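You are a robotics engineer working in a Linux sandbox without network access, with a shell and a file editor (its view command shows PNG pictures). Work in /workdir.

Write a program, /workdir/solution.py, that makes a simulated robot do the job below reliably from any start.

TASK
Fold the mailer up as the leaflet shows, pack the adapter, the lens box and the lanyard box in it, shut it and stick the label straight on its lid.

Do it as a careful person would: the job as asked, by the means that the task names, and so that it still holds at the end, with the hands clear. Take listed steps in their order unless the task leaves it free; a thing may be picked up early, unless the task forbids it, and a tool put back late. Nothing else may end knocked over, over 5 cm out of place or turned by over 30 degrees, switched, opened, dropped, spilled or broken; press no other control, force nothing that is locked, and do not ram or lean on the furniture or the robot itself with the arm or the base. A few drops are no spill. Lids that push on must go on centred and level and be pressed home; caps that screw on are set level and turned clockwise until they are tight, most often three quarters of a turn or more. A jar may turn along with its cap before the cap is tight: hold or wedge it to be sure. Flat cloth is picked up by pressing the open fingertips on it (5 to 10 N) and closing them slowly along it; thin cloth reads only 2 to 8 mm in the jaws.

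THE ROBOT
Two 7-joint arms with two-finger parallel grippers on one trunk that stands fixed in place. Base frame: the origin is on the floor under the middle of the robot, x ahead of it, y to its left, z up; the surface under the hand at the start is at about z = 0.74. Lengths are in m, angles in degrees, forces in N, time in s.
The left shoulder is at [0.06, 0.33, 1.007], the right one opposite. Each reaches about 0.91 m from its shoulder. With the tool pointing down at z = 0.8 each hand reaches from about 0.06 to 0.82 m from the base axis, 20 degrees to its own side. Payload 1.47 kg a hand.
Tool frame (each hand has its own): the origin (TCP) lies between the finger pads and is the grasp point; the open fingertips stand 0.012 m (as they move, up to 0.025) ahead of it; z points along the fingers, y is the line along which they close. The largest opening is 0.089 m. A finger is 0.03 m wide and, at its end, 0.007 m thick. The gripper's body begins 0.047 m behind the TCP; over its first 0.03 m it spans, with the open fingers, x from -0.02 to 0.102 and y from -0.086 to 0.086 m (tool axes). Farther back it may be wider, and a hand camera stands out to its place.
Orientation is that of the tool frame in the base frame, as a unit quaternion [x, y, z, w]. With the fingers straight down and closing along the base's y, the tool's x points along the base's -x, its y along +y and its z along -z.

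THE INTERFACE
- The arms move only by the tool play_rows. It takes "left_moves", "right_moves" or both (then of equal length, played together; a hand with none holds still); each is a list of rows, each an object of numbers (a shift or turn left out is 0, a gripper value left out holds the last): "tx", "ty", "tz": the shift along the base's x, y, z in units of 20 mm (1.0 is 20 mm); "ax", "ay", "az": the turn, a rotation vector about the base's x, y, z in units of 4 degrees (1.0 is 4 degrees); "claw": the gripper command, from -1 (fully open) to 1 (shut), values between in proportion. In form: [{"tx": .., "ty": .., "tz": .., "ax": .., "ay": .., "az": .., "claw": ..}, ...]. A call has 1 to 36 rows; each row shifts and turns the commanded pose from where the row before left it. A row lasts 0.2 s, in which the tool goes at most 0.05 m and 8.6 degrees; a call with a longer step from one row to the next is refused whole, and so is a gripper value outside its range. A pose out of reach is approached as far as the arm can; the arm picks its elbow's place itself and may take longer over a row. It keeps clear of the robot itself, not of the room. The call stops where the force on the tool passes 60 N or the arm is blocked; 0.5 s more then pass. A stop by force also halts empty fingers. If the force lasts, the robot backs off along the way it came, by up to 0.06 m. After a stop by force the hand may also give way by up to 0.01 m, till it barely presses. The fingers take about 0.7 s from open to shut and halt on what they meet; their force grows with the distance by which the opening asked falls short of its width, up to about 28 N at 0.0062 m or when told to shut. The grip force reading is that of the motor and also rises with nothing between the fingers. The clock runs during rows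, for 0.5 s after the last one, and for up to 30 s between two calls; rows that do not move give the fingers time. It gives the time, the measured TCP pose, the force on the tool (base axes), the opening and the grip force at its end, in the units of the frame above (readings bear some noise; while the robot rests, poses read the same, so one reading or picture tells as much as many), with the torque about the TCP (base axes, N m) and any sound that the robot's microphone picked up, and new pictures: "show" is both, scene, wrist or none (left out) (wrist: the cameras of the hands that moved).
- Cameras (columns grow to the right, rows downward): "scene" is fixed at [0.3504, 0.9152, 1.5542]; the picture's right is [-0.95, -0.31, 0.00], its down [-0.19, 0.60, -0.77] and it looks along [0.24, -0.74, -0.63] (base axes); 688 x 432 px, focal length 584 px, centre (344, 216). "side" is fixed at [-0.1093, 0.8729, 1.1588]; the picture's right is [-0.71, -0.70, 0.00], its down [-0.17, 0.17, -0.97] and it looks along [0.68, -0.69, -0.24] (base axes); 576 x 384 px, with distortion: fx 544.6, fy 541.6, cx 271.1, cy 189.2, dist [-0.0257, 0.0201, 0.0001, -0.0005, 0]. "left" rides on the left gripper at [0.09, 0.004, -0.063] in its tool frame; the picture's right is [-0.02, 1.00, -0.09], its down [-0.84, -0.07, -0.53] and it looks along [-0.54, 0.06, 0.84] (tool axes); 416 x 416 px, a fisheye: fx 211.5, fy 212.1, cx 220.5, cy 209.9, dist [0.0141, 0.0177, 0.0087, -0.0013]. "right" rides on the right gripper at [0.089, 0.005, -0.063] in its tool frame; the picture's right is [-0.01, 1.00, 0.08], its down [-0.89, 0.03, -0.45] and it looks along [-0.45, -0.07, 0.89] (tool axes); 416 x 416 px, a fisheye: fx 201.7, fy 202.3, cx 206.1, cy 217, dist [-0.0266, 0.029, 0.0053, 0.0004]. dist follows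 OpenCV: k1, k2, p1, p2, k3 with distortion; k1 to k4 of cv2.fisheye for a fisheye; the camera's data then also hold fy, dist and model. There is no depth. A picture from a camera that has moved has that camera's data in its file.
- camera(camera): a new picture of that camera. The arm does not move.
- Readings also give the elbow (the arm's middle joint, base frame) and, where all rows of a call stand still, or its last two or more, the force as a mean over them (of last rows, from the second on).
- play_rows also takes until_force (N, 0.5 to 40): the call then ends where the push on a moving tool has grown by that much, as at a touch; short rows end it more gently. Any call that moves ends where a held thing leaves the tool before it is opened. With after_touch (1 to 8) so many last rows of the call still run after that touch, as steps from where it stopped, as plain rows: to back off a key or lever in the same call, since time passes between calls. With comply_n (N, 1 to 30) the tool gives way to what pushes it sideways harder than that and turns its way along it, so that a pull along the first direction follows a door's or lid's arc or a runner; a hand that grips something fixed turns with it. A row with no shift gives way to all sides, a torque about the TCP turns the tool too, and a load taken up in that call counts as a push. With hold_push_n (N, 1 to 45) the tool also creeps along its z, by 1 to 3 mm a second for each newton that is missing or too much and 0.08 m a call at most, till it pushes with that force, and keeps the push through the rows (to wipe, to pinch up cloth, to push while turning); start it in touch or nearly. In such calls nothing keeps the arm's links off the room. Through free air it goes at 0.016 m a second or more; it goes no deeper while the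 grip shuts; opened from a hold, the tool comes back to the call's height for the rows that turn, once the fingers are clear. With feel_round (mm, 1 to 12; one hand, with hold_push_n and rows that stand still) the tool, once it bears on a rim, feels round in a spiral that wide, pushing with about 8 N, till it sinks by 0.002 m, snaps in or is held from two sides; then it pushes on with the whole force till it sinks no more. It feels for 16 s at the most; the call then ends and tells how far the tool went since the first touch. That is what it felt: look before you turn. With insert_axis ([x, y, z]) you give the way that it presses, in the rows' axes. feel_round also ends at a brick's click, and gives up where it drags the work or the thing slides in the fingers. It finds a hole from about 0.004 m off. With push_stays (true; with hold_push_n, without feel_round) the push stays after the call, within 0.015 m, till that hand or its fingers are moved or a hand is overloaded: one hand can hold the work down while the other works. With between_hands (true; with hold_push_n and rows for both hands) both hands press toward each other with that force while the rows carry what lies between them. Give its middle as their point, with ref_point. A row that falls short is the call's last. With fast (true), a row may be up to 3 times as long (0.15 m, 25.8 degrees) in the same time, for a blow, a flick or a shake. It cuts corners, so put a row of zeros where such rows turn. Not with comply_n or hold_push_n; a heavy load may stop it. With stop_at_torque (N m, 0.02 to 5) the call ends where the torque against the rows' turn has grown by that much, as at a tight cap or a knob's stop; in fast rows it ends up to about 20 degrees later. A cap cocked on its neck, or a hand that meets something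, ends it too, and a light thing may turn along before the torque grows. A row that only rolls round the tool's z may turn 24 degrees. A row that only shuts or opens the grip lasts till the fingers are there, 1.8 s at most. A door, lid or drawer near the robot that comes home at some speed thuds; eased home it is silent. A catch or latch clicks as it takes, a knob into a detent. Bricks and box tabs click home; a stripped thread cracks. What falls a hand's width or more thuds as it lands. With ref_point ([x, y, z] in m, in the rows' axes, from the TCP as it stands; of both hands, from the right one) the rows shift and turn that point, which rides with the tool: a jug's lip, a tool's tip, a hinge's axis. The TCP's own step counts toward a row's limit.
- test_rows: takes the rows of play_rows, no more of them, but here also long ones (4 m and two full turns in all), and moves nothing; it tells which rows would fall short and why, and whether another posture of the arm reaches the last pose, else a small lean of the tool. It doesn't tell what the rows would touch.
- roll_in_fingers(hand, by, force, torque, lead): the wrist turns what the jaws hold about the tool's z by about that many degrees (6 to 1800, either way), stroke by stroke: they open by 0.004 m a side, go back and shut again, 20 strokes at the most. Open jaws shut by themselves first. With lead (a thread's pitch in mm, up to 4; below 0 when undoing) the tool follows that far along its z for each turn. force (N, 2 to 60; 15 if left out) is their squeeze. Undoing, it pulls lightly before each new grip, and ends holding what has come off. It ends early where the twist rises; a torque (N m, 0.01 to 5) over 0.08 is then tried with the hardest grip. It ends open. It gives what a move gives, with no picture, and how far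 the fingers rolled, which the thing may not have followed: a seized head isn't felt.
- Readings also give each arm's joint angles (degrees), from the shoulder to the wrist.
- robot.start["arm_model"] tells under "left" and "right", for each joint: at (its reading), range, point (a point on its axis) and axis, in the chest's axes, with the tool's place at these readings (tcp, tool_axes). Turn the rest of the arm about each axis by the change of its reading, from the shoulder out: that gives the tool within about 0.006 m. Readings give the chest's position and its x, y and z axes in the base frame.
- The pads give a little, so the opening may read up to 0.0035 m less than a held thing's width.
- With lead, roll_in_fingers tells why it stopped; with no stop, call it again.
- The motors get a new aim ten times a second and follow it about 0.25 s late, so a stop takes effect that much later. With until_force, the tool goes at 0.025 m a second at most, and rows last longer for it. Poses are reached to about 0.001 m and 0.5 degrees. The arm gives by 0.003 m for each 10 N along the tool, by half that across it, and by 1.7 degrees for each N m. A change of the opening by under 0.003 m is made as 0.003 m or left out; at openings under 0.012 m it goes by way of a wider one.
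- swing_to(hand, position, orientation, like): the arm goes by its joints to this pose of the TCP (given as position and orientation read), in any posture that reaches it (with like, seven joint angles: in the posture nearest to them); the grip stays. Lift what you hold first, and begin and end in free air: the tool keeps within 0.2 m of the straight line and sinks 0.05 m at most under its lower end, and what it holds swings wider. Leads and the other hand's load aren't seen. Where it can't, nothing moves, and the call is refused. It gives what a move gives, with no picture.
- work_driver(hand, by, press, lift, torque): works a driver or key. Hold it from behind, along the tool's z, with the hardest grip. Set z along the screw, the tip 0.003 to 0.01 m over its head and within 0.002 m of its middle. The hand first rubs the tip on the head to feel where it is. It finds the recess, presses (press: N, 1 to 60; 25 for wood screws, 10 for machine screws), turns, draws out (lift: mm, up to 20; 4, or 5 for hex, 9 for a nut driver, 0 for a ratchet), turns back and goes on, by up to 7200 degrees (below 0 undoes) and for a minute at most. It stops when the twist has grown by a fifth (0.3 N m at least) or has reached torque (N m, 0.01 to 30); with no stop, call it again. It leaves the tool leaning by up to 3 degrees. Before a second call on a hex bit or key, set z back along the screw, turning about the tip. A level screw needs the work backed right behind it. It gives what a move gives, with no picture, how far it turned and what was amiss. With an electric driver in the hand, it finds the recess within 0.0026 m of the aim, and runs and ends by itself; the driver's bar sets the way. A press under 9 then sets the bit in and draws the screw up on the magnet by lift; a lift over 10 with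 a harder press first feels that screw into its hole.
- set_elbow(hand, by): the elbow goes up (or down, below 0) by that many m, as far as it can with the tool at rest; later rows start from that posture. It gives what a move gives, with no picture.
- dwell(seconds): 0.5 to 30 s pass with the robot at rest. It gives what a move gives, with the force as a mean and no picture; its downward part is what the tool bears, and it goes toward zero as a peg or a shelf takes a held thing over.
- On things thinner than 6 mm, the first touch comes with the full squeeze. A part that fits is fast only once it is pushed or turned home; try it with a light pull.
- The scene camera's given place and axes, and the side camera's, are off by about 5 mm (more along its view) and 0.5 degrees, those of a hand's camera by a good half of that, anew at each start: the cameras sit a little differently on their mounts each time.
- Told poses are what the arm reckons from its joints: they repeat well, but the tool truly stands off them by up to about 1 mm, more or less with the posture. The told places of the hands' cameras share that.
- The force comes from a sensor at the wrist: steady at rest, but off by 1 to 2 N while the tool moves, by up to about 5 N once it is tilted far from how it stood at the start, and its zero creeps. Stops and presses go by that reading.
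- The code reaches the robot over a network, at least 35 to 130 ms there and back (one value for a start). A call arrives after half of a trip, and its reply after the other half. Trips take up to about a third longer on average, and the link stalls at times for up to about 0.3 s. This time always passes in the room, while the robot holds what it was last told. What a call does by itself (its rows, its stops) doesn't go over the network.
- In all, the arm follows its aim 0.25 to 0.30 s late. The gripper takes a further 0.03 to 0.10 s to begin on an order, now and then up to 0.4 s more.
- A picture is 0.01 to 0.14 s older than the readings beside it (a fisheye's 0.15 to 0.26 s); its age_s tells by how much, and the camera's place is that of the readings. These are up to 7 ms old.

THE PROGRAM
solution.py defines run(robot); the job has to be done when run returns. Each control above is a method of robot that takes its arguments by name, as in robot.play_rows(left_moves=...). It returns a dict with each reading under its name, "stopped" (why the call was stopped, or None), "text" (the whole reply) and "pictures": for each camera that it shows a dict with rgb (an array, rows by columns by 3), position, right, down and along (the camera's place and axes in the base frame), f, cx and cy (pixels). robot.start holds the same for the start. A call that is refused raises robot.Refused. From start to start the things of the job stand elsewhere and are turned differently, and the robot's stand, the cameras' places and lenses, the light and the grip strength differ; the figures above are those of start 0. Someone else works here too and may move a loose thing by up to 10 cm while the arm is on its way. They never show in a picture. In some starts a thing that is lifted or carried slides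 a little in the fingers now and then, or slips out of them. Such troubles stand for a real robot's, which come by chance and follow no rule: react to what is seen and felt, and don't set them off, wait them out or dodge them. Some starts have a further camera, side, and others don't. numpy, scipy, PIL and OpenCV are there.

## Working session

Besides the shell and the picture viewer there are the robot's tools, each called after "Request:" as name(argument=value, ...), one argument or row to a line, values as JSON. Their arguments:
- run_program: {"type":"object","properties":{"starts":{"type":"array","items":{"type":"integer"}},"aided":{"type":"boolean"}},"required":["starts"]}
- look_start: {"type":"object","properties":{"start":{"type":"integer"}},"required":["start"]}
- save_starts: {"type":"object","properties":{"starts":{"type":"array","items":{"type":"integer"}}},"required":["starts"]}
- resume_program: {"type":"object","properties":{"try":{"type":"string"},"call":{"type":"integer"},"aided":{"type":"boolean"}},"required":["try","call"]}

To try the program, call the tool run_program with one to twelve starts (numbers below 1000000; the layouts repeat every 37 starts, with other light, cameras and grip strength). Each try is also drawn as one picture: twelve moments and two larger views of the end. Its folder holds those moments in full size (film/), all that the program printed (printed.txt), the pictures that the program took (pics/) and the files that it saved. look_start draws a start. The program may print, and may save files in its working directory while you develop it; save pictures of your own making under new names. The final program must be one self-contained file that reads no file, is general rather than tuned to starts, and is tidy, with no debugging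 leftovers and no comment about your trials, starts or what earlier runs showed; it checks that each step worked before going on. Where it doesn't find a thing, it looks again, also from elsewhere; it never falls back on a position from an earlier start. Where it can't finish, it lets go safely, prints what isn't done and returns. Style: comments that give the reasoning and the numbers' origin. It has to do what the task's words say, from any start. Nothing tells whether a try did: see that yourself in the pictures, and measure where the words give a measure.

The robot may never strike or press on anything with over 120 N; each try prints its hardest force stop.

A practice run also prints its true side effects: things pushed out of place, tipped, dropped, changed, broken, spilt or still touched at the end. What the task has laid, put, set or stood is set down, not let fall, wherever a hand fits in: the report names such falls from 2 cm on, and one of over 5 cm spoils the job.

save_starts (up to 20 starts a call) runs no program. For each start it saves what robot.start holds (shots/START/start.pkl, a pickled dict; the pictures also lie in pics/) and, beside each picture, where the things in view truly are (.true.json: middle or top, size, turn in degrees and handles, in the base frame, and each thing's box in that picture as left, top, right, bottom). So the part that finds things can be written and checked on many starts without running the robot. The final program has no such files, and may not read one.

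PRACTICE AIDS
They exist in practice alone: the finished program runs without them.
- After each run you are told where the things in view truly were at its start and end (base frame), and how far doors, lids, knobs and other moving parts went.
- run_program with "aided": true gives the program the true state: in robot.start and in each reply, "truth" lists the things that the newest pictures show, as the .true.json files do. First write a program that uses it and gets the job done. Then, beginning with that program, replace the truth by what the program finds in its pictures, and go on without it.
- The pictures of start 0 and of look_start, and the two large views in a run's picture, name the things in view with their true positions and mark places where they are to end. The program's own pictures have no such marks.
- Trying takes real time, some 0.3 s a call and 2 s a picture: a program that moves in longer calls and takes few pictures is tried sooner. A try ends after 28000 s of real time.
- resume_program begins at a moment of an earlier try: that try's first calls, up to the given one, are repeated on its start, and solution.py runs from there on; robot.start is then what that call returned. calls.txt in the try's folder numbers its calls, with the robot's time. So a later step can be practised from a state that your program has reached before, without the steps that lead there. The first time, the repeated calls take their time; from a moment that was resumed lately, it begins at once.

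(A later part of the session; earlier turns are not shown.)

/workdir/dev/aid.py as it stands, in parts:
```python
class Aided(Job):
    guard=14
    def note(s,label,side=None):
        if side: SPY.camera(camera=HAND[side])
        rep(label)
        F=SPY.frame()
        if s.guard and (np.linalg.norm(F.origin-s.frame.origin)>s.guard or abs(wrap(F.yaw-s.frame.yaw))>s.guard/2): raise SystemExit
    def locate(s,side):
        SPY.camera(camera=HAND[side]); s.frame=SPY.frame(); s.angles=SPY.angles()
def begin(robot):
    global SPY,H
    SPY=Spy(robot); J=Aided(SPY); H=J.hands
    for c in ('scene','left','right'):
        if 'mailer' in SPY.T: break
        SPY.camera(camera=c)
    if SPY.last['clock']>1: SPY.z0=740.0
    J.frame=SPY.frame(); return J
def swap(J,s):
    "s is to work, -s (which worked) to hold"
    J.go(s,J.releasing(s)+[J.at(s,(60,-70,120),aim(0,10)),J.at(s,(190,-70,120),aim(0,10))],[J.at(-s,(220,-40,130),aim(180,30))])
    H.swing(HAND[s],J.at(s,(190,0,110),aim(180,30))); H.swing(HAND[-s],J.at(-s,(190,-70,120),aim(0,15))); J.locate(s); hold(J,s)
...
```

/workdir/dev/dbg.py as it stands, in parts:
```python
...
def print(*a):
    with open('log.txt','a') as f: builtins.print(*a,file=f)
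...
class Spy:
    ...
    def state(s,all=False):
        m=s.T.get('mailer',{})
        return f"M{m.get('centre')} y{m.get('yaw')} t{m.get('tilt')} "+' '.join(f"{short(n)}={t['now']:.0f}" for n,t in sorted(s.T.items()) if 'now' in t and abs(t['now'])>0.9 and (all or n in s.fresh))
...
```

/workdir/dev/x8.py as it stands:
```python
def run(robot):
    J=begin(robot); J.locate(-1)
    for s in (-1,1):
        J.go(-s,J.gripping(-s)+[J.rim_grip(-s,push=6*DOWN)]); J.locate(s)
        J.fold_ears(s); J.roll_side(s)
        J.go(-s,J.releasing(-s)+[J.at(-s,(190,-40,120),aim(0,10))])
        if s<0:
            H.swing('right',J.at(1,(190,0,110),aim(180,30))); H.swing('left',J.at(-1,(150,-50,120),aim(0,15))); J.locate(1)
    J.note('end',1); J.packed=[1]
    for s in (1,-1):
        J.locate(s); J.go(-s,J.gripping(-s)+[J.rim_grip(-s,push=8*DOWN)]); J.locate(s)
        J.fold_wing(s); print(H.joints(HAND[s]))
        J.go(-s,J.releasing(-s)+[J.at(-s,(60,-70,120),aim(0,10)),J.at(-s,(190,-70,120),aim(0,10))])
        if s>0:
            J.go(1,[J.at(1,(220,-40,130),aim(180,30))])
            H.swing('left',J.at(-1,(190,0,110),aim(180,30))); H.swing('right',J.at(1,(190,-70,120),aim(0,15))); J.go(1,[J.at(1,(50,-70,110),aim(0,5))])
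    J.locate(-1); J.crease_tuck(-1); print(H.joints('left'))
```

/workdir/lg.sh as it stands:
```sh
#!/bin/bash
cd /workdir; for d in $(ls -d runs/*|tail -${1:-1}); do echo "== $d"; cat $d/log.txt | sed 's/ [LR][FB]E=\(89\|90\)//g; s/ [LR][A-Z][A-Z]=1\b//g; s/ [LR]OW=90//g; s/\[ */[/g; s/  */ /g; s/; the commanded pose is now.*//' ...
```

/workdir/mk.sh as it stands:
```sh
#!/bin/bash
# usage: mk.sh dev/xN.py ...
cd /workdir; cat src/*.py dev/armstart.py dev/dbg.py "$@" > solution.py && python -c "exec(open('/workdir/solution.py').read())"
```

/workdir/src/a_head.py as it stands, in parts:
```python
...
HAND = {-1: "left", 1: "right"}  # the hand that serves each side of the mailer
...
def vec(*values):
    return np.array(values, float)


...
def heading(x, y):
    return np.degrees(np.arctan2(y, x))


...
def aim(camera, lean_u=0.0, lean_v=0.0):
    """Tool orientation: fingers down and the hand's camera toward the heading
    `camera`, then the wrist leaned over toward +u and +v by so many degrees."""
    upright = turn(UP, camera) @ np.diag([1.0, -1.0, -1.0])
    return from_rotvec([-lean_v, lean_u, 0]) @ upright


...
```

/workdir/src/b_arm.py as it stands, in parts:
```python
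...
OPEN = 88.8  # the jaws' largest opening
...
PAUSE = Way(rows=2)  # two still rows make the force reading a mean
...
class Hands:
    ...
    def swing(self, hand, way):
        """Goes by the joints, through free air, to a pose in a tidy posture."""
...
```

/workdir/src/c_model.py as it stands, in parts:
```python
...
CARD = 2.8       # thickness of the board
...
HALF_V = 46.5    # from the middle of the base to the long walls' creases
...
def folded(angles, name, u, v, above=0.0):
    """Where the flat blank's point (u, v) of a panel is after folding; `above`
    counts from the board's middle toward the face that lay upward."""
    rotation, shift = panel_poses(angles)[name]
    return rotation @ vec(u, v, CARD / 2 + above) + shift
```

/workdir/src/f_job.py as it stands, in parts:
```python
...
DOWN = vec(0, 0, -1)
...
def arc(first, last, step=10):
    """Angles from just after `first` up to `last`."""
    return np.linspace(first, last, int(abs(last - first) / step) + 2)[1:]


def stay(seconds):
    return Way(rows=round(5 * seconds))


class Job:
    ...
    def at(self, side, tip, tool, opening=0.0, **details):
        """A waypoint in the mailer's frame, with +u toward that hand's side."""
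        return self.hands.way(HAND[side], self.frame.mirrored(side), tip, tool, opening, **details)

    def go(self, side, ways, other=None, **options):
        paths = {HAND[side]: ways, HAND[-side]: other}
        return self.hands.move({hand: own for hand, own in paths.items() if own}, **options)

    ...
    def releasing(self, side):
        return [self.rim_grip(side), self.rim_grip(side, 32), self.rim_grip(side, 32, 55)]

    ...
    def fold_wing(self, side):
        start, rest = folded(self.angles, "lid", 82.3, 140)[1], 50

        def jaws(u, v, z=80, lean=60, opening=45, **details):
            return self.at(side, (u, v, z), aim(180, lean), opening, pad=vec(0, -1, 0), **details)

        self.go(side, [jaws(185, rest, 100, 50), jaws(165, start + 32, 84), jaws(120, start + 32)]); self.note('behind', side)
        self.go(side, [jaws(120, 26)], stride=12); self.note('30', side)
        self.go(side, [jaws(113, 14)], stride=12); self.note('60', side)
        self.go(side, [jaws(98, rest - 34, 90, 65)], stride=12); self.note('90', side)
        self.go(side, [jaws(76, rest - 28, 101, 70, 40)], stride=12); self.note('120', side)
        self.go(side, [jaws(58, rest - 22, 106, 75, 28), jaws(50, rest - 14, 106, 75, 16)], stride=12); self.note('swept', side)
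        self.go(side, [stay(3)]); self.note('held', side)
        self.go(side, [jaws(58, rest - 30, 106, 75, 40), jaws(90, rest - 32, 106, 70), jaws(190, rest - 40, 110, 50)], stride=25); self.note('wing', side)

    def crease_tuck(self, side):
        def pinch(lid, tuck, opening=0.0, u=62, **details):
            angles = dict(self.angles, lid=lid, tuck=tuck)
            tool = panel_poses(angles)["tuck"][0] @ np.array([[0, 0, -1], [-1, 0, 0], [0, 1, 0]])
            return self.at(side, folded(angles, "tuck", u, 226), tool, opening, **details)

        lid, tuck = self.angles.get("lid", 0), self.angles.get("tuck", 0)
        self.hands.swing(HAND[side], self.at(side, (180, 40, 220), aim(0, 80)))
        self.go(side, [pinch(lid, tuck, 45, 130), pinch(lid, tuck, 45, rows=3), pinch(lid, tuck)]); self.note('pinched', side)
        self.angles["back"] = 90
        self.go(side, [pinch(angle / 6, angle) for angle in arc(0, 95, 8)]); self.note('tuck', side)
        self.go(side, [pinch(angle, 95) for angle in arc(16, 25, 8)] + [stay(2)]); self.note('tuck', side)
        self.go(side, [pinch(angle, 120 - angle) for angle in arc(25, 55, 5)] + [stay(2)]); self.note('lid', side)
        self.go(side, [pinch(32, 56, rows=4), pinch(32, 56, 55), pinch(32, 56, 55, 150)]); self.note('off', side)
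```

```bash
cd /workdir && cat dev/dbg.py dev/armstart.py | cut -c1-400; cat dev/geom.py; cat dev/mont.py dev/util.py dev/summ.py dev/top.py; sed -n 1,80p dev/lib0.py
```

```text
# ---- dev only
import builtins, time, pickle
np.set_printoptions(precision=1,suppress=True,linewidth=200)
def print(*a):
    with open('log.txt','a') as f: builtins.print(*a,file=f)
SHORT={'front wall':'F','back wall':'B','lid':'lid','tuck flap':'tuck'}
def short(n):
    n=n[7:]
    return SHORT.get(n) or ''.join(w[0] for w in n.split()).upper()
def myname(n):
    n=n[7:]
    return n.replace('wall top','top').replace(' wall','').replace(' flap','').replace('lid wing','wing')
class Spy:
    def __init__(s,robot):
        s.r=robot; s.start=dict(robot.start); s.start.setdefault('arm_model',ARM_START['arm_model']); s.Refused=robot.Refused
        s.n=0; s.T={}; s.fresh=set(); s.take(robot.start); s.rec=[]; s.last=s.start
        if 'left_position' not in s.start: s.start.update(s.dwell(seconds=0.5))
    def take(s,r):
        s.fresh=set()
        for t in r.get('truth') or []: s.T[t['name']]=t; s.fresh.add(t['name'])
    def __getattr__(s,name):
        def f(**kw):
            r=getattr(s.r,name)(**kw); s.n+=1; s.take(r)
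            if 'clock' in r: s.last=r
            if r.get('stopped') and 'as much as was asked' not in r['stopped']: print(f'  [{s.n}] STOP',r['stopped'][:150])
            ex=[l for l in r['text'].split('\n') if not l.startswith(('left_','right_','left joints','right joints','chest','clock','stop','taken'))]
            if ex: print(f'  [{s.n}] {name}:',str(ex)[:400])
            return r
        return f
    def state(s,all=False):
        m=s.T.get('mailer',{})
        return f"M{m.get('centre')} y{m.get('yaw')} t{m.get('tilt')} "+' '.join(f"{short(n)}={t['now']:.0f}" for n,t in sorted(s.T.items()) if 'now' in t and abs(t['now'])>0.9 and (all or n in s.fresh))
    def angles(s): return {myname(n):t['now'] for n,t in s.T.items() if 'now' in t}
    def frame(s):
        m=s.T['mailer']; o=1000*np.array(m['centre']); 
        if not 'z0' in s.__dict__: s.z0=1000*m['foot_top_z'][0]
        o[2]=s.z0; return Frame(o,m['yaw'])
def rep(label):
    r=SPY.last; F=SPY.frame() if SPY.T else Frame([0,0,0],-90); out=[]
    for h in HANDS:
        R=Rotation.from_quat(r[h+'_orientation']).as_matrix(); w=1000*r[h+'_gripper_width']
        out+=[h[0].upper(),np.round(F.local(1000*np.array(r[h+'_position'])+R[:,2]*finger_length(w))).astype(int),f'w{w:.0f}',np.array(r[h+'_ft_force'])@F.axes]
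    print(SPY.n,r['clock'],label,*out,SPY.state())
ARM_START={'arm_model': {'left': {'at': [-38.01, -15.47, -11.89, 122.51, -3.23, 72.74, 131.5], 'range': [[-175.0, 175.0], [-116.0, 118.0], [-175.0, 175.0], [-3.0, 181.0], [-175.0, 175.0], [-95.0, 178.0], [-175.0, 175.0]], 'point': [[0.06, 0.33, 0.0], [0.06, 0.33, 0.0], [-0.0016, 0.2819, 0.2824], [0.0308, 0.3209, 0.2961], [0.2594, 0.586, 0.2679], [0.2594, 0.586, 0.2679], [0.3097, 0.6428, 0.1708]], 
ARM_START['chest position']=[-0.0001, -0.0002, 1.0069]
"design-time clearance checks"
import sys
for f in ('a_head','b_arm','c_model'): exec(open(f'/workdir/src/{f}.py').read())
def _box(x0,x1,y0,y1,z0,z1,st=3):
    g=[np.linspace(a,b,int(abs(b-a)/st)+2) for a,b in((x0,x1),(y0,y1),(z0,z1))]
    P=np.stack(np.meshgrid(*g,indexing='ij'),-1); m=np.ones(P.shape[:3],bool); m[1:-1,1:-1,1:-1]=False
    return P[m]
def _link(a,b,hx,r):
    return np.vstack([_box(-hx,hx,p[0]-r,p[0]+r,p[1]-r,p[1]+r,4) for p in np.linspace(a,b,10)])
def gripper(w):
    zt=finger_length(w); G={}; h=w/2
    el=(51+35*(w/OPEN)**0.8-5, -44-26*w/OPEN)
    for s,n in((1,'+'),(-1,'-')):
        G['finger'+n]=np.vstack([_box(-15,15,h,h+6.5,zt-12,zt),_box(-15.5,15.5,h,h+12.5,zt-42,zt-12)])*[1,s,1]
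        G['link'+n]=np.vstack([_link((h+8,zt-46),(h+22,zt-62),13,5),_link((h+8,zt-46),(20,-85),13,5),_link((h+22,zt-62),el,7,5),_link(el,(45,-88),7,5)])*[1,s,1]
    B=_box(-1,1,-51,51,-145,-42,4); B=_box(-30,30,-51,51,-145,-42,4); B[:,0]*=(22+15*(-42-B[:,2])/103)/30; G['body']=B
    a,z=np.meshgrid(np.arange(0,360,6),np.arange(-290,-144,4)); G['wrist']=np.stack([42*cos(a),42*sin(a),z],-1).reshape(-1,3)
    G['cam']=np.vstack([_box(-13,13,-13,13,-13,13)@turn((0,1,0),30)+[97,4,-74]]+[_box(-4,4,-4,4,-4,4)+p for p in np.linspace([35,4,-125],[90,4,-80],12)])
    G['box']=_box(-57,-32,-17,17,-122,-82)
    return G
def poly_dist(P,poly):
    A=poly[:,:2];B=np.roll(A,-1,0);p=P[:,None,:2];d=B-A
    t=np.clip(((p-A)*d).sum(-1)/(d*d).sum(-1),0,1); e=np.linalg.norm(p-A-t[...,None]*d,axis=-1).min(1)
    c=((A[:,1]>p[...,1])!=(B[:,1]>p[...,1]))&(p[...,0]<A[:,0]+(p[...,1]-A[:,1])*d[:,0]/np.where(d[:,1]==0,1e-9,d[:,1]))
    e[c.sum(1)%2==1]=0
    return np.hypot(e,np.maximum(np.abs(P[:,2]-CARD/2)-CARD/2,0))
def place(tip,tool,w,pad=None):
    side=0 if pad is None else np.sign(np.array(pad)@tool[:,1])
    p=np.array(tip)-tool@vec(0,side*w/2,finger_length(w))
    return {k:v@tool.T+p for k,v in gripper(w).items()}
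def clear(angles,tip,tool,w,pad=None,lim=15):
    G=place(tip,tool,w,pad); poses=panel_poses(angles); out=[]
    for k,P in G.items():
        if P[:,2].min()<lim: out.append((P[:,2].min(),k,'table'))
        for n,pn in PANELS.items():
            R,t=poses[n]; Q=(P-t)@R; Q=Q[np.abs(Q[:,2])<lim+3]
            if len(Q):
                d=poly_dist(Q,pn.outline).min()
                if d<lim: out.append((d,k,n))
    return ', '.join(f'{k}/{n} {d:.0f}' for d,k,n in sorted(out))
np.set_printoptions(precision=1,suppress=True,linewidth=200)
def pdist(angles,name,G):
    R,t=panel_poses(angles)[name]; Q=(np.vstack(list(G.values()))-t)@R; Q=Q[np.abs(Q[:,2])<10]
    return poly_dist(Q,PANELS[name].outline).min() if len(Q) else 9
def sweep(angles,name,wps,step=1,n=8,lim=8):
    "pushes panel `name` along the waypoints (tip,tool,w)"
    angles=dict(angles); last=wps[0]
    for wp in wps:
        for t in np.linspace(0,1,n+1)[1:]:
            tip=np.array(last[0])*(1-t)+np.array(wp[0])*t; tool=from_rotvec(t*turn_between(last[1],wp[1]))@last[1]; w=last[2]*(1-t)+wp[2]*t
            G=place(tip,tool,w); k=0
            while pdist(angles,name,G)<0.4 and k<60: angles[name]=angles.get(name,0)+step; k+=1
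        last=wp; print(wp[0],name,angles.get(name,0),'|',clear(angles,*wp,lim=lim))
    return angles
import sys,glob,json
from PIL import Image, ImageDraw
import numpy as np
def mont(fs,out,cols=3,scale=1.0,crop=None):
    ims=[]
    for f in fs:
        im=Image.open(f).convert('RGB') if isinstance(f,str) else Image.fromarray(f)
        if crop: im=im.crop(crop)
        if scale!=1: im=im.resize((int(im.width*scale),int(im.height*scale)),Image.LANCZOS)
        if isinstance(f,str): ImageDraw.Draw(im).text((3,3),f.split('/')[-1],fill=(255,0,0))
        ims.append(im)
    w=max(i.width for i in ims);h=max(i.height for i in ims)
    M=Image.new('RGB',(w*min(cols,len(ims)),h*((len(ims)+cols-1)//cols)))
    for i,im in enumerate(ims): M.paste(im,(w*(i%cols),h*(i//cols)))
    M.save(out)
if __name__=='__main__':
    import argparse
    a=argparse.ArgumentParser();a.add_argument('fs',nargs='+');a.add_argument('-o',default='/workdir/tmp/a.png');a.add_argument('-c',type=int,default=3);a.add_argument('-s',type=float,default=1);a.add_argument('-b',default=None)
    a=a.parse_args(); mont(a.fs,a.o,a.c,a.s,tuple(map(int,a.b.split(','))) if a.b else None)
from lib0 import *
import glob,json
from PIL import Image
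def load(f):
    d=json.load(open(f[:-4]+'.json')); d['rgb']=np.array(Image.open(f).convert('RGB')); return Cam(d)
def grid(out,u0,u1,v0,v1,sc,step=10):
    out=np.ascontiguousarray(out); g=out.copy()
    for u in range(int(np.ceil(u0/step))*step,int(u1),step):
        x=int(round((u-u0)*sc)); cv2.line(g,(x,0),(x,out.shape[0]),(0,0,255) if u%50 else (255,0,0),1)
    for v in range(int(np.ceil(v0/step))*step,int(v1),step):
        y=int(round((v1-v)*sc)); cv2.line(g,(0,y),(out.shape[1],y),(0,0,255) if v%50 else (255,0,0),1)
    out=cv2.addWeighted(out,0.75,g,0.25,0)
    for u in range(int(np.ceil(u0/step))*step,int(u1),step): cv2.putText(out,str(u),(int((u-u0)*sc)-8,10),0,0.35,(255,0,0))
    for v in range(int(np.ceil(v0/step))*step,int(v1),step): cv2.putText(out,str(v),(0,int((v1-v)*sc)+3),0,0.35,(255,0,0))
    return out
import json,pickle,glob,sys
import numpy as np
def truth(s):
    T={}
    for f in glob.glob(f'/workdir/shots/{s}/pics/*.true.json'):
        for t in json.load(open(f))['things']: T[t['name']]=t
    return T
if __name__=='__main__':
  names=set()
  for s in range(20):
    T=truth(s); names|=set(T)
    st=pickle.load(open(f'/workdir/shots/{s}/start.pkl','rb'))
    print(s,'L',st['left_position'],'R',st['right_position'],list(st['pictures']), st['pictures']['scene']['position'])
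    for n in T:
        if 'size' in T[n] and 'centre' in T[n]: print('   ',n,T[n]['centre'],T[n]['size'],T[n]['yaw'],T[n]['tilt'])
  print(names)
import sys; sys.path.insert(0,'/workdir/dev')
from util import *; from summ import truth; from mont import mont
ims=[]
for s in sys.argv[1:]:
    T=truth(s); z=T['mailer']['foot_top_z'][0]; c=load(f'/workdir/shots/{s}/pics/000_scene.png')
    X,Y=np.meshgrid(np.arange(1.0,0.28,-0.003),np.arange(0.7,-0.7,-0.003),indexing='ij')
    im=np.ascontiguousarray(c.sample(np.stack([X,Y,X*0+z],-1)))
    for x in (0.4,0.6,0.8):
        for y in np.arange(-0.6,0.61,0.2): cv2.circle(im,(int((0.7-y)/0.003),int((1-x)/0.003)),1,(255,0,0),-1)
    l=T['label']; a=np.radians(l['yaw']); u=np.array([np.cos(a),np.sin(a)]); v=np.array([-u[1],u[0]]); ce=np.array(l['centre'][:2])+0.053*v
    P=np.array([ce+0.06*(i*u+j*v) for i,j in((1,1),(1,-1),(-1,-1),(-1,1))]); cv2.polylines(im,[np.stack([(0.7-P[:,1])/0.003,(1-P[:,0])/0.003],-1).astype(np.int32)],True,(0,255,0))
    cv2.putText(im,s,(5,20),0,0.7,(255,0,0),2); ims.append(im)
mont(ims,'/workdir/tmp/a.png',3)
import numpy as np, cv2, time, pickle
from scipy.spatial.transform import Rotation as Rot

def unit(v):
    v=np.asarray(v,float); return v/np.linalg.norm(v)

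class Cam:
    def __init__(s,d):
        s.rgb=d.get('rgb'); s.p=np.array(d['position'],float)
        R=np.array([d['right'],d['down'],d['along']],float)
        u,_,vt=np.linalg.svd(R); s.R=u@vt
        s.f=np.array([d['f'],d.get('fy',d['f'])]); s.c=np.array([d['cx'],d['cy']])
        s.model=d.get('model'); s.k=np.array(d.get('dist',[0]*5),float)
    def project(s,P):
        q=(np.asarray(P,float)-s.p)@s.R.T
        if s.model=='fisheye':
            r=np.hypot(q[...,0],q[...,1])+1e-12; t=np.arctan2(r,q[...,2]); t2=t*t; k=s.k
            d=t*(1+t2*(k[0]+t2*(k[1]+t2*(k[2]+t2*k[3]))))
            xy=q[...,:2]*(d/r)[...,None]
        else:
            xy=q[...,:2]/np.maximum(q[...,2:],1e-6); k=s.k; x,y=xy[...,0],xy[...,1]; r2=x*x+y*y
            g=1+r2*(k[0]+r2*(k[1]+r2*k[4]))
            xy=np.stack([x*g+2*k[2]*x*y+k[3]*(r2+2*x*x),y*g+k[2]*(r2+2*y*y)+2*k[3]*x*y],-1)
        return xy*s.f+s.c
    def ray(s,px):
        px=np.asarray(px,float); xy=(px-s.c)/s.f
        if s.model=='fisheye':
            d=np.linalg.norm(xy,axis=-1)+1e-12; t=d.copy(); k=s.k
            for _ in range(12):
                t2=t*t; t=d/(1+t2*(k[0]+t2*(k[1]+t2*(k[2]+t2*k[3]))))
            q=np.concatenate([xy*(np.sin(t)/d)[...,None],np.cos(t)[...,None]],-1)
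        else:
            u=cv2.undistortPoints(xy.reshape(-1,1,2),np.eye(3),s.k).reshape(xy.shape)
            q=np.concatenate([u,np.ones(u.shape[:-1]+(1,))],-1); q/=np.linalg.norm(q,axis=-1,keepdims=True)
        return q@s.R
    def on_plane(s,px,z):
        r=s.ray(px); return s.p+r*((z-s.p[2])/r[...,2:])
    def sample(s,P):
        px=s.project(P).astype(np.float32)
        return cv2.remap(s.rgb,px[...,0],px[...,1],cv2.INTER_CUBIC)

def triang(cams,pxs):
    A=np.zeros((3,3));b=np.zeros(3)
    for c,p in zip(cams,pxs):
        r=c.ray(p);M=np.eye(3)-np.outer(r,r);A+=M;b+=M@c.p
    return np.linalg.solve(A,b)

def frame(z,y=None,x=None):
    z=unit(z)
    if y is not None:
        y=unit(np.asarray(y,float)-z*np.dot(y,z)); x=np.cross(y,z)
    else:
        x=unit(np.asarray(x,float)-z*np.dot(x,z)); y=np.cross(z,x)
    return np.column_stack([x,y,z])
def rot(axis,deg): return Rot.from_rotvec(unit(axis)*np.radians(deg)).as_matrix()
DOWN=frame([0,0,-1],y=[0,1,0])

class Bot:
    def __init__(s,robot):
        s.r=robot; s.last=robot.start; s.n=0
    def pos(s,h): return np.array(s.last[h+'_position'],float)
    def R(s,h): return Rot.from_quat(s.last[h+'_orientation']).as_matrix()
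    def F(s,h): return np.array(s.last[h+'_ft_force'],float)
    def rows(s,p0,R0,p1,R1,n,claw=None):
        d=(np.asarray(p1)-p0)/n/0.02; a=np.degrees(Rot.from_matrix(R1@R0.T).as_rotvec())/n/4
        row=dict(tx=float(d[0]),ty=float(d[1]),tz=float(d[2]),ax=float(a[0]),ay=float(a[1]),az=float(a[2]))
        if claw is not None: row['claw']=float(claw)
        return [dict(row) for _ in range(n)]
    def play(s,**kw):
        s.last=s.r.play_rows(**kw); s.n+=1
        if s.last['stopped']: print('  stopped:',s.last['stopped'].replace('the force on the tool changed by as much as was asked; the commanded pose now lies on the row\'s line, as far along as the tool got','touch'))
        ex=[l for l in s.last['text'].split('\n') if not l.startswith(('left','right','chest','clock','stop'))]
        if ex: print('  text:',ex)
        return s.last
    def move(s,h,p=None,R=None,claw=None,step=0.04,turn=8,nmin=1,**kw):
        p0,R0=s.pos(h),s.R(h)
        p=p0 if p is None else np.asarray(p,float); R=R0 if R is None else R
        n=int(max(nmin,np.ceil(np.linalg.norm(p-p0)/step),np.ceil(np.degrees(Rot.from_matrix(R@R0.T).magnitude())/turn)))
        rows=s.rows(p0,R0,p,R,n,claw)
        for i in range(0,n,36):
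```

```bash
cd /workdir && ./lg.sh | tail -30; ls runs/027_start0 runs/027_start0/film; ls runs/027_start0/pics | tail -8
```

```text
8 119.3 in L [-91 -4 27] w10 [-1.1 0.1 3.8] R [62 52 121] w3 [1.4 -0.6 8.8] M[0.5, -0.035, 0.741] y-92.0 t0 B=85 F=85 LIW=106 LWT=74 lid=5
10 120.9 seat L [-91 -4 27] w10 [-6. -6. 19.1] R [62 52 121] w3 [1.2 -0.2 8. ] M[0.5, -0.035, 0.741] y-92.0 t0 B=85 F=85 LIW=103 LWT=77 lid=5
12 123.1 up L [-87 -7 74] w0 [-0.5 0.1 0. ] R [63 51 121] w3 [0.5 -0.8 9.1] M[0.501, -0.034, 0.741] y-92.0 t0 LIW=101 LWT=78 lid=5 RBE=-9
 [13] play_rows: ['heard: click']
14 126.8 home L [-87 -7 61] w0 [-0.3 -0.2 18.7] R [63 50 121] w3 [1.5 -1.9 9. ] M[0.501, -0.034, 0.741] y-92.0 t0 F=88 LIW=84 LWT=95 lid=4
16 128.2 off L [-109 -7 119] w0 [-0.1 -0.2 0.2] R [63 51 121] w3 [1.3 -1.2 9.3] M[0.501, -0.034, 0.743] y-92.0 t2 LIW=84 LWT=95 lid=5 RBE=-9
18 131.4 look L [-189 -1 109] w0 [-0.3 -0.2 0.1] R [63 51 121] w3 [0.5 -1.1 8.8] M[0.501, -0.034, 0.743] y-92.0 t2 B=88 LWT=95 lid=5 RBE=-9 RFE=-20
28 155.2 front ear L [-44 -48 25] w3 [0.6 -0.6 6.5] R [73 -24 27] w0 [0.9 0.7 -0.4] M[0.501, -0.034, 0.741] y-92.0 t0 F=89 LIW=84 LWT=95 RBE=-9 RFE=151
31 164.9 back ear L [-45 -47 25] w3 [-0.4 0.3 6.6] R [73 25 26] w0 [1. -1.2 -0.6] M[0.502, -0.034, 0.741] y-91.0 t0 F=89 LIW=84 LWT=95 RBE=153 RFE=86
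33 166.7 ears L [-44 -47 25] w3 [1.5 -0.1 6. ] R [191 0 111] w0 [0.5 -0.4 0.1] M[0.501, -0.034, 0.741] y-92.0 t0 B=90 F=89 LIW=84 LWT=95
35 169.5 under L [-49 -47 39] w3 [0.1 -0.4 0.1] R [201 -9 26] w0 [0.3 -0.4 -0.2] M[0.501, -0.032, 0.765] y-92.0 t12 B=90 F=89 LIW=84 LWT=95
37 174.2 90 L [-44 -48 25] w3 [-0.4 -0.4 8.2] R [101 -10 94] w0 [0.9 -0.5 -0.5] M[0.501, -0.034, 0.741] y-92.0 t0 F=89 LIW=84 LWT=95 RIW=5 ROW=89 RWT=5
42 181.6 45 L [-44 -48 24] w3 [0.3 0. 6.2] R [102 -5 93] w56 [1.6 -0.3 0.3] M[0.501, -0.034, 0.741] y-92.0 t0 F=89 LIW=84 LWT=95 RIW=13 RWT=27
44 183.7 130 L [-45 -47 24] w3 [-0.9 -1.2 7.1] R [81 -4 37] w46 [-1. -0.7 2.4] M[0.5, -0.034, 0.741] y-92.0 t0 F=89 LIW=84 LWT=95 RIW=38 RWT=99
46 185.9 in L [-45 -47 24] w3 [1.1 -0.7 7. ] R [90 -5 28] w10 [-3.1 0.1 -0.3] M[0.5, -0.035, 0.741] y-92.0 t0 F=89 LIW=85 LWT=94 RIW=109 RWT=71
 [47] play_rows: ['heard: click']
48 187.6 seat L [-45 -47 24] w3 [1.1 0. 6.1] R [90 -5 26] w10 [1.9 -6. 16. ] M[0.5, -0.035, 0.741] y-92.0 t0 F=89 LIW=85 LWT=94 RIW=101 RWT=80
50 190.0 up L [-44 -47 24] w3 [1.2 -0.1 6.1] R [90 -5 75] w0 [0. -0.4 0.1] M[0.5, -0.034, 0.741] y-92.0 t0 F=89 LIW=85 LWT=94 RIW=100 RWT=80
52 193.7 home L [-44 -47 24] w3 [0.4 -0.1 6.3] R [89 -5 62] w0 [-0.8 -0.1 16.9] M[0.5, -0.034, 0.741] y-92.0 t0 F=89 LIW=85 LWT=94 RIW=84 RWT=95
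54 195.3 off L [-44 -47 24] w3 [0.6 -0.1 5.3] R [111 -5 120] w0 [-0.3 -0.5 0.3] M[0.5, -0.034, 0.741] y-92.0 t0 B=90 F=89 LIW=85 LWT=94 RWT=95
56 198.3 look L [-45 -47 24] w3 [1.3 0. 4.7] R [191 0 110] w0 [-0.1 -0.4 0. ] M[0.5, -0.035, 0.742] y-92.0 t0 B=90 F=89 LIW=85 LWT=94
61 205.0 behind L [-29 -47 38] w3 [0.9 -0.1 5.1] R [121 100 80] w46 [0.4 -0.3 -0.1] M[0.501, -0.034, 0.741] y-92.0 t0 B=90 F=89 LIW=85 LWT=94
63 206.7 30 L [-28 -48 38] w3 [-1.1 -2.4 8.1] R [119 51 80] w46 [0.4 1.4 0.3] M[0.5, -0.034, 0.743] y-93.0 t3 F=91 LIW=85 LWT=94 RIW=84 RLW=23 RWT=95
65 207.7 60 L [-28 -48 38] w3 [-1.4 -3.4 8.7] R [114 39 80] w46 [0.9 1.7 -0.7] M[0.5, -0.034, 0.744] y-93.0 t3 F=91 LIW=85 LWT=94 RIW=84 RLW=40 RWT=95
67 208.8 90 L [-29 -48 38] w3 [-0.7 -1.6 6.7] R [99 37 90] w46 [2.4 0.5 -1.3] M[0.501, -0.034, 0.744] y-92.0 t3 F=91 LIW=85 LWT=94 RIW=84 RLW=68 RWT=95
69 209.8 120 L [-28 -48 38] w3 [-1.2 -0.6 6.8] R [78 40 101] w40 [2.3 -0.4 -1.2] M[0.502, -0.033, 0.744] y-92.0 t3 F=91 LIW=85 LWT=94 RIW=84 RLW=114 RWT=95
71 211.1 swept L [-28 -48 38] w3 [-1. -0.2 7.4] R [51 41 107] w16 [1.7 -0.6 0. ] M[0.502, -0.033, 0.742] y-92.0 t1 F=90 LIW=85 LWT=94 lid=-2 RIW=84 RLW=158 RWT=95
73 214.9 held L [-28 -47 38] w3 [-0.3 0.1 5.5] R [51 42 106] w16 [0.5 -1.1 -0.5] M[0.501, -0.033, 0.742] y-92.0 t1 F=90 LIW=85 LWT=94 lid=-2 RIW=84 RLW=158 RWT=95
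75 216.9 wing L [-28 -48 37] w3 [-1.3 -0.6 5.7] R [192 31 111] w45 [0.1 -0.4 -0.3] M[0.501, -0.033, 0.742] y-92.0 t1 B=89 F=90 LIW=85 LWT=94 lid=-2 RWT=95
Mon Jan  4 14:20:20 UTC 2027
runs/027_start0:
calls.txt
film
film.png
log.txt
pics
printed.txt
solution.py

runs/027_start0/film:
00_71s.png
01_84s.png
02_90s.png
03_103s.png
04_115s.png
05_123s.png
06_140s.png
07_148s.png
08_170s.png
09_190s.png
10_203s.png
11_217s.png
154_right.json
154_right.png
156_right.json
156_right.png
159_right.json
159_right.png
161_right.json
161_right.png
```

View /workdir/runs/027_start0/film.png

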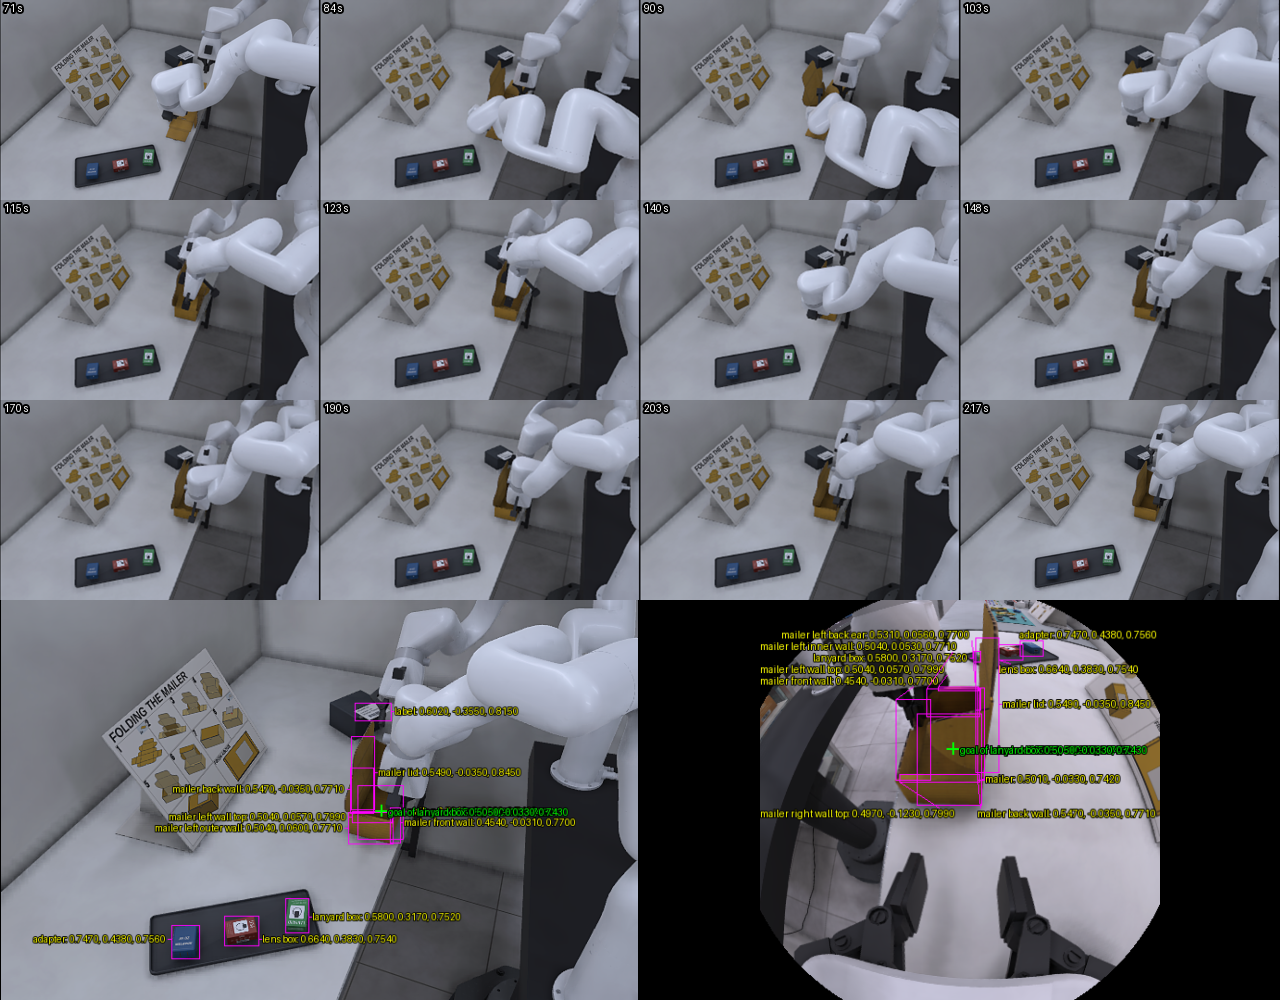

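```bash
cd /workdir && python - <<'E'
import re
s=open('src/f_job.py').read()
s=s.replace("""        self.go(side, [stay(3)]); self.note('held', side)
""","""        self.go(side, [jaws(46, rest - 8.5, 106, 75, 5, rows=3), stay(4)]); self.note('held', side)
""")
s=s.replace("""        self.go(side, [pinch(angle, 120 - angle) for angle in arc(25, 55, 5)] + [stay(2)]); self.note('lid', side)
        self.go(side, [pinch(32, 56, rows=4), pinch(32, 56, 55), pinch(32, 56, 55, 150)]); self.note('off', side)
""","""        self.go(side, [pinch(angle, 120 - angle) for angle in arc(25, 40, 5)] + [PAUSE]); self.note('lid', side)
        self.go(side, [pinch(angle, 120 - angle) for angle in arc(40, 50, 5)] + [stay(2)]); self.note('lid', side)
        self.go(side, [pinch(30, 56, rows=4), pinch(30, 56, 55), pinch(30, 56, 55, 150)]); self.note('off', side)

    def shut_lid(self, side):
        def astride(lid, tuck, down=36, clear=0.0, **details):
            angles = dict(self.angles, back=90, lid=lid, tuck=tuck)
            front = folded(angles, "tuck", 0, 194.5 + down, -CARD / 2 - clear)
            back = folded(angles, "lid", 0, 194.5 - 38, -CARD / 2 - clear)
            span = back - front
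            return self.at(side, (front + back) / 2, aim(180, 0, -heading(*span[1:])),
                           min(np.linalg.norm(span), OPEN), **details)

        def on_lid(lid, opening, lean, **details):
            spot = folded({"back": 90, "lid": lid}, "lid", 0, 194.5 - 36, -CARD / 2)
            return self.at(side, spot, aim(180, 0, lean), opening, pad=vec(0, 1, 0), **details)

        lid, tuck = self.angles["lid"], self.angles["tuck"]
        self.hands.swing(HAND[side], self.at(side, (40, 20, 200), aim(180, 0, 20)))
        self.go(side, [astride(lid, tuck, 36, 14), astride(lid + 4, tuck + 2, 39, rows=3), PAUSE]); self.note('on', side)
        self.go(side, [astride(42, 70, 38), astride(44, 85, 37), PAUSE], stride=6); self.note('85', side)
        self.go(side, [astride(46, 100, 36), astride(48, 114, 35), PAUSE], stride=6); self.note('114', side)
        self.go(side, [astride(56, 114, 35), astride(62, 112, 35), PAUSE], stride=6); self.note('in', side)
        self.go(side, [on_lid(65, 60, -15, rows=2), on_lid(70, 75, -8, rows=2), PAUSE]); self.note('70', side)
        self.go(side, [on_lid(80, 75, -4), on_lid(90, 75, 0), PAUSE], stride=6); self.note('90', side)
        self.go(side, [on_lid(90, 75, 0, push=8 * DOWN, rows=3), stay(3)]); self.note('home', side)
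        self.go(side, [on_lid(80, 75, 0, rows=3), self.at(side, (0, -30, 130), aim(180), 75), self.at(side, (170, 0, 120), aim(180, 30), 75), stay(2)]); self.note('shut', side)
""")
open('src/f_job.py','w').write(s)
E
cat > dev/x10.py <<'E'
def run(robot):
    J=begin(robot); J.packed=[1]; J.guard=30
    swap(J,-1); print(SPY.state(True))
    J.fold_wing(-1)
    J.go(1,J.releasing(1)+[J.at(1,(60,-90,120),aim(0,10)),J.at(1,(200,-70,130),aim(0,10))])
    H.swing('right',J.at(1,(200,-30,130),aim(180,40))); SPY.camera(camera='scene'); J.locate(1); J.locate(-1); print(SPY.state(True))
    J.crease_tuck(-1); SPY.camera(camera='scene'); J.locate(1); print(SPY.state(True))
    J.shut_lid(-1); SPY.camera(camera='scene'); J.locate(1); print(SPY.state(True))
E
python - <<'E'
s=open('/workdir/dev/aid.py').read()
s=s.replace("        if side: SPY.camera(camera=HAND[side])\n","        if side:\n            SPY.camera(camera=HAND[side])\n            if s.both: f=SPY.fresh; SPY.camera(camera=HAND[-side]); SPY.fresh|=f\n").replace("    guard=14\n","    guard=14; both=False\n")
open('/workdir/dev/aid.py','w').write(s)
E
sed -i 's/J.crease_tuck(-1);/J.both=True; J.crease_tuck(-1);/' dev/x10.py; ./mk.sh dev/aid.py dev/x10.py
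```

```text
(no output)
```

Request:
resume_program(
  try="027_start0",
  call=132,
  aided=true,
)

```text
start 0: the program ran to its end; ended at 270 s after 34 calls; force stops 0; side effects: wo box flap is still touched; picture: runs/028_start0/film.png
truly, at the start (base frame, m): mailer middle [0.585, -0.047, 0.741], turned -89.0 degrees; adapter middle [0.747, 0.438, 0.756], turned 23.0 degrees; mailer inside top [0.589, -0.047, 0.743], turned -89.0 degrees; lens box middle [0.664, 0.383, 0.754], turned 123.0 degrees; lanyard box middle [0.58, 0.317, 0.752], turned 15.0 degrees; label middle [0.601, -0.356, 0.815], turned -122.0 degrees; mailer front wall middle [0.509, -0.048, 0.741], turned to 0.0 degrees (shut 90.0, open 0.0); mailer right outer wall middle [0.586, -0.169, 0.741], turned to -0.0 degrees (shut 90.0, open 0.0); mailer right front ear middle [0.512, -0.158, 0.741], turned to -0.0 degrees (shut 90.0, open 0.0); mailer back wall middle [0.66, -0.045, 0.741], turned to -0.0 degrees (shut 90.0, open 0.0); mailer right wall top middle [0.587, -0.201, 0.741], turned to -0.0 degrees (shut 90.0, open 0.0); mailer right back ear middle [0.66, -0.155, 0.741], turned to 0.0 degrees (shut 90.0, open 0.0); mailer right inner wall middle [0.587, -0.233, 0.741], turned to -0.0 degrees (shut 90.0, open 0.0); mailer left front ear middle [0.509, 0.062, 0.741], turned to -0.0 degrees (shut 90.0, open 0.0); mailer left outer wall middle [0.583, 0.076, 0.741], turned to -0.0 degrees (shut 90.0, open 0.0); mailer lid middle [0.734, -0.044, 0.741], turned to -0.0 degrees (shut 90.0, open 0.0)
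truly, at the end (base frame, m): mailer middle [0.673, -0.039, 0.86], turned -92.0 degrees; adapter middle [0.747, 0.438, 0.756], turned 23.0 degrees; mailer inside top [0.672, -0.039, 0.863], turned -92.0 degrees; lens box middle [0.664, 0.383, 0.754], turned 123.0 degrees; lanyard box middle [0.58, 0.317, 0.752], turned 15.0 degrees; label middle [0.602, -0.355, 0.815], turned -123.0 degrees; mailer left lid wing middle [0.575, 0.043, 0.874], turned to 99.7 degrees (shut 90.0, open 0.0); mailer tuck flap middle [0.501, -0.033, 0.877], turned to 10.5 degrees (shut 90.0, open 0.0); mailer lid middle [0.569, -0.035, 0.894], turned to 6.2 degrees (shut 90.0, open 0.0); mailer left wall top middle [0.619, 0.053, 0.856], turned to 94.3 degrees (shut 90.0, open 0.0); mailer left inner wall middle [0.647, 0.049, 0.858], turned to 85.0 degrees (shut 90.0, open 0.0); mailer left back ear middle [0.648, 0.052, 0.884], turned to 89.4 degrees (shut 90.0, open 0.0); mailer left outer wall middle [0.647, 0.056, 0.858], turned to 89.5 degrees (shut 90.0, open 0.0); mailer left front ear middle [0.65, 0.052, 0.831], turned to 89.4 degrees (shut 90.0, open 0.0); mailer right lid wing middle [0.57, -0.117, 0.874], turned to 90.7 degrees (shut 90.0, open 0.0); mailer back wall middle [0.642, -0.038, 0.904], turned to 90.9 degrees (shut 90.0, open 0.0)
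truly, parts that move: mailer front wall turns from 90 (shut) to 0 (open) degrees: 0 at the start, 0 to 91.3 on the way, 89.5 at the end; mailer right outer wall turns from 90 (shut) to 0 (open) degrees: -0 at the start, -0 to 90.4 on the way, 89.5 at the end; mailer right front ear turns from 90 (shut) to 0 (open) degrees: -0 at the start, -19.6 to 150.9 on the way, 89.4 at the end; mailer back wall turns from 90 (shut) to 0 (open) degrees: -0 at the start, -0 to 90.9 on the way, 90.9 at the end; mailer right wall top turns from 90 (shut) to 0 (open) degrees: -0 at the start, -0 to 99.2 on the way, 94.9 at the end; mailer right back ear turns from 90 (shut) to 0 (open) degrees: 0 at the start, -8.6 to 153.3 on the way, 89.4 at the end; mailer right inner wall turns from 90 (shut) to 0 (open) degrees: -0 at the start, -0 to 108.8 on the way, 84.4 at the end; mailer left front ear turns from 90 (shut) to 0 (open) degrees: -0 at the start, -0 to 90.1 on the way, 89.4 at the end
```

```bash
cd /workdir && sed -i 's/s\/ \[LR\]OW=90\/\/g;/s\/ [LR]OW=90\/\/g; s\/ [LR]IW=8[45]\/\/g; s\/ [LR]WT=9[45]\/\/g;/' lg.sh; ./lg.sh
```

```text
== runs/028_start0
M[0.501, -0.033, 0.742] y-92.0 t0 B=89 F=90 lid=-1 RLW=91
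8 235.4 behind L [-121 103 80] w46 [-0.3 -0.6 0.4] R [30 -47 38] w3 [0. -1.4 7.9] M[0.501, -0.033, 0.742] y-92.0 t1 B=89 F=90 lid=-1 RLW=91
10 237.0 30 L [-121 50 80] w46 [-1. 1.2 0.4] R [30 -47 38] w3 [0.4 -3.1 8.5] M[0.5, -0.033, 0.743] y-92.0 t3 F=91 LLW=22 RLW=91
12 238.1 60 L [-113 38 80] w46 [-1.6 0.9 -0.2] R [30 -47 38] w3 [0.5 -3.1 8.9] M[0.5, -0.033, 0.744] y-92.0 t3 F=91 LLW=43 RLW=91
14 239.1 90 L [-99 39 90] w46 [-2.5 0.1 -0.8] R [30 -48 38] w3 [0.3 -2.3 8.4] M[0.501, -0.033, 0.744] y-92.0 t3 F=91 LLW=69 RLW=91
16 240.2 120 L [-79 40 101] w40 [-2.6 -0.7 -0.8] R [31 -47 38] w3 [0.3 -1.1 7.7] M[0.502, -0.034, 0.744] y-93.0 t3 F=91 LLW=113 RLW=91
18 241.6 swept L [-51 43 106] w16 [-0.9 -1.5 0.4] R [30 -48 38] w3 [0.9 -0.5 9. ] M[0.502, -0.034, 0.742] y-92.0 t1 F=90 LLW=158 lid=-2
20 246.8 held L [-51 44 106] w8 [-4. 0.1 0.6] R [29 -48 38] w3 [1.6 -1.3 9.2] M[0.502, -0.035, 0.742] y-92.0 t1 F=90 LLW=172
22 248.9 wing L [-191 33 110] w45 [-0.7 -0.5 0.2] R [30 -47 38] w3 [2.2 -1. 8.6] M[0.501, -0.034, 0.742] y-92.0 t1 B=90 F=90 lid=-1 RLW=91
M[0.501, -0.034, 0.741] y-92.0 t0 B=90 F=90 LLW=100 lid=-1 RLW=91
31 264.8 pinched L [-61 50 181] w3 [-0.3 -0.6 0.3] R [199 -29 130] w0 [-0.1 -0.6 0.1] M[0.501, -0.033, 0.741] y-92.0 t0 LLW=100 lid=-1 RLW=91
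34 270.2 tuck L [-61 -179 134] w3 [-0.6 -0.7 0.5] R [199 -201 130] w0 [0. -0.5 -0.2] M[0.673, -0.039, 0.86] y-92.0 t93 B=91 LLW=100 lid=6 RLW=91 tuck=10
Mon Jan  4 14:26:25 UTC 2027
```

```bash
cd /workdir && tail -14 runs/028_start0/calls.txt | cut -c1-100
python - <<'E'
s=open('src/f_job.py').read()
s=s.replace("""    def crease_tuck(self, side):
""","""    def backstop(self, side):
        tool, forward = aim(90, 45, 25), vec(0, -1, 0)
        return [self.at(side, (150, 80, 90), tool), self.at(side, (45, 62, 24), tool, corner=forward),
                self.at(side, (25, HALF_V + CARD / 2, 20), tool, corner=forward, rows=3)]

    def crease_tuck(self, side):
""")
open('src/f_job.py','w').write(s)
E
cat > dev/x10.py <<'E'
def run(robot):
    J=begin(robot); J.packed=[1]; J.guard=30; J.locate(1); J.locate(-1)
    b=J.backstop(1); H.swing('right',b[0]); J.go(1,b)
    J.both=True
    J.crease_tuck(-1); SPY.camera(camera='scene'); J.locate(1); print(SPY.state(True))
    J.shut_lid(-1); J.go(1,b[::-1]); SPY.camera(camera='scene'); J.locate(1); print(SPY.state(True))
E
./mk.sh dev/aid.py dev/x10.py
```

```text
153 248.9 s play_rows
154 248.9 s camera
155 252.8 s play_rows
156 257.8 s swing_to
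157 257.9 s camera
158 257.9 s camera
159 258.0 s camera
160 262.2 s swing_to
161 264.8 s play_rows
162 264.8 s camera
163 264.8 s camera
164 270.2 s play_rows
165 270.3 s camera
166 270.3 s camera
```

Request:
resume_program(
  try="028_start0",
  call=156,
  aided=true,
)

```text
start 0: the program ran to its end; ended at 277 s after 11 calls; force stops 1, the hardest at 76 N; side effects: none; picture: runs/029_start0/film.png
truly, at the start (base frame, m): mailer middle [0.585, -0.047, 0.741], turned -89.0 degrees; adapter middle [0.747, 0.438, 0.756], turned 23.0 degrees; mailer inside top [0.589, -0.047, 0.743], turned -89.0 degrees; lens box middle [0.664, 0.383, 0.754], turned 123.0 degrees; lanyard box middle [0.58, 0.317, 0.752], turned 15.0 degrees; label middle [0.601, -0.356, 0.815], turned -122.0 degrees; mailer front wall middle [0.509, -0.048, 0.741], turned to 0.0 degrees (shut 90.0, open 0.0); mailer right outer wall middle [0.586, -0.169, 0.741], turned to -0.0 degrees (shut 90.0, open 0.0); mailer right front ear middle [0.512, -0.158, 0.741], turned to -0.0 degrees (shut 90.0, open 0.0); mailer back wall middle [0.66, -0.045, 0.741], turned to -0.0 degrees (shut 90.0, open 0.0); mailer right wall top middle [0.587, -0.201, 0.741], turned to -0.0 degrees (shut 90.0, open 0.0); mailer right back ear middle [0.66, -0.155, 0.741], turned to 0.0 degrees (shut 90.0, open 0.0); mailer right inner wall middle [0.587, -0.233, 0.741], turned to -0.0 degrees (shut 90.0, open 0.0); mailer left front ear middle [0.509, 0.062, 0.741], turned to -0.0 degrees (shut 90.0, open 0.0); mailer left outer wall middle [0.583, 0.076, 0.741], turned to -0.0 degrees (shut 90.0, open 0.0); mailer lid middle [0.734, -0.044, 0.741], turned to -0.0 degrees (shut 90.0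, open 0.0)
truly, at the end (base frame, m): mailer middle [0.454, -0.04, 0.741], turned -63.0 degrees; adapter middle [0.747, 0.438, 0.756], turned 23.0 degrees; mailer inside top [0.458, -0.038, 0.743], turned -63.0 degrees; lens box middle [0.664, 0.383, 0.754], turned 123.0 degrees; lanyard box middle [0.58, 0.317, 0.752], turned 15.0 degrees; label middle [0.602, -0.355, 0.815], turned -123.0 degrees; mailer left lid wing middle [0.441, 0.042, 0.843], turned to 99.6 degrees (shut 90.0, open 0.0); mailer right back ear middle [0.518, -0.108, 0.769], turned to 89.4 degrees (shut 90.0, open 0.0); mailer lid middle [0.495, -0.019, 0.844], turned to 1.2 degrees (shut 90.0, open 0.0); mailer tuck flap middle [0.493, -0.02, 0.914], turned to 0.6 degrees (shut 90.0, open 0.0); mailer right inner wall middle [0.493, -0.117, 0.77], turned to 84.4 degrees (shut 90.0, open 0.0); mailer right outer wall middle [0.496, -0.123, 0.77], turned to 89.5 degrees (shut 90.0, open 0.0); mailer back wall middle [0.496, -0.019, 0.77], turned to 89.9 degrees (shut 90.0, open 0.0); mailer right lid wing middle [0.513, -0.101, 0.843], turned to 90.6 degrees (shut 90.0, open 0.0); mailer left wall top middle [0.413, 0.041, 0.799], turned to 94.3 degrees (shut 90.0, open 0.0); mailer left inner wall middle [0.415, 0.038, 0.771], turned to 85.0 degrees (shut 90.0, open 0.0)
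truly, parts that move: mailer front wall turns from 90 (shut) to 0 (open) degrees: 0 at the start, 0 to 91.3 on the way, 89.5 at the end; mailer right outer wall turns from 90 (shut) to 0 (open) degrees: -0 at the start, -0 to 89.6 on the way, 89.5 at the end; mailer right front ear turns from 90 (shut) to 0 (open) degrees: -0 at the start, -0 to 89.4 on the way, 89.4 at the end; mailer back wall turns from 90 (shut) to 0 (open) degrees: -0 at the start, -0 to 89.9 on the way, 89.9 at the end; mailer right wall top turns from 90 (shut) to 0 (open) degrees: -0 at the start, -0 to 94.9 on the way, 94.9 at the end; mailer right back ear turns from 90 (shut) to 0 (open) degrees: 0 at the start, 0 to 89.4 on the way, 89.4 at the end; mailer right inner wall turns from 90 (shut) to 0 (open) degrees: -0 at the start, -0 to 84.4 on the way, 84.4 at the end; mailer left front ear turns from 90 (shut) to 0 (open) degrees: -0 at the start, -0 to 89.4 on the way, 89.4 at the end
```

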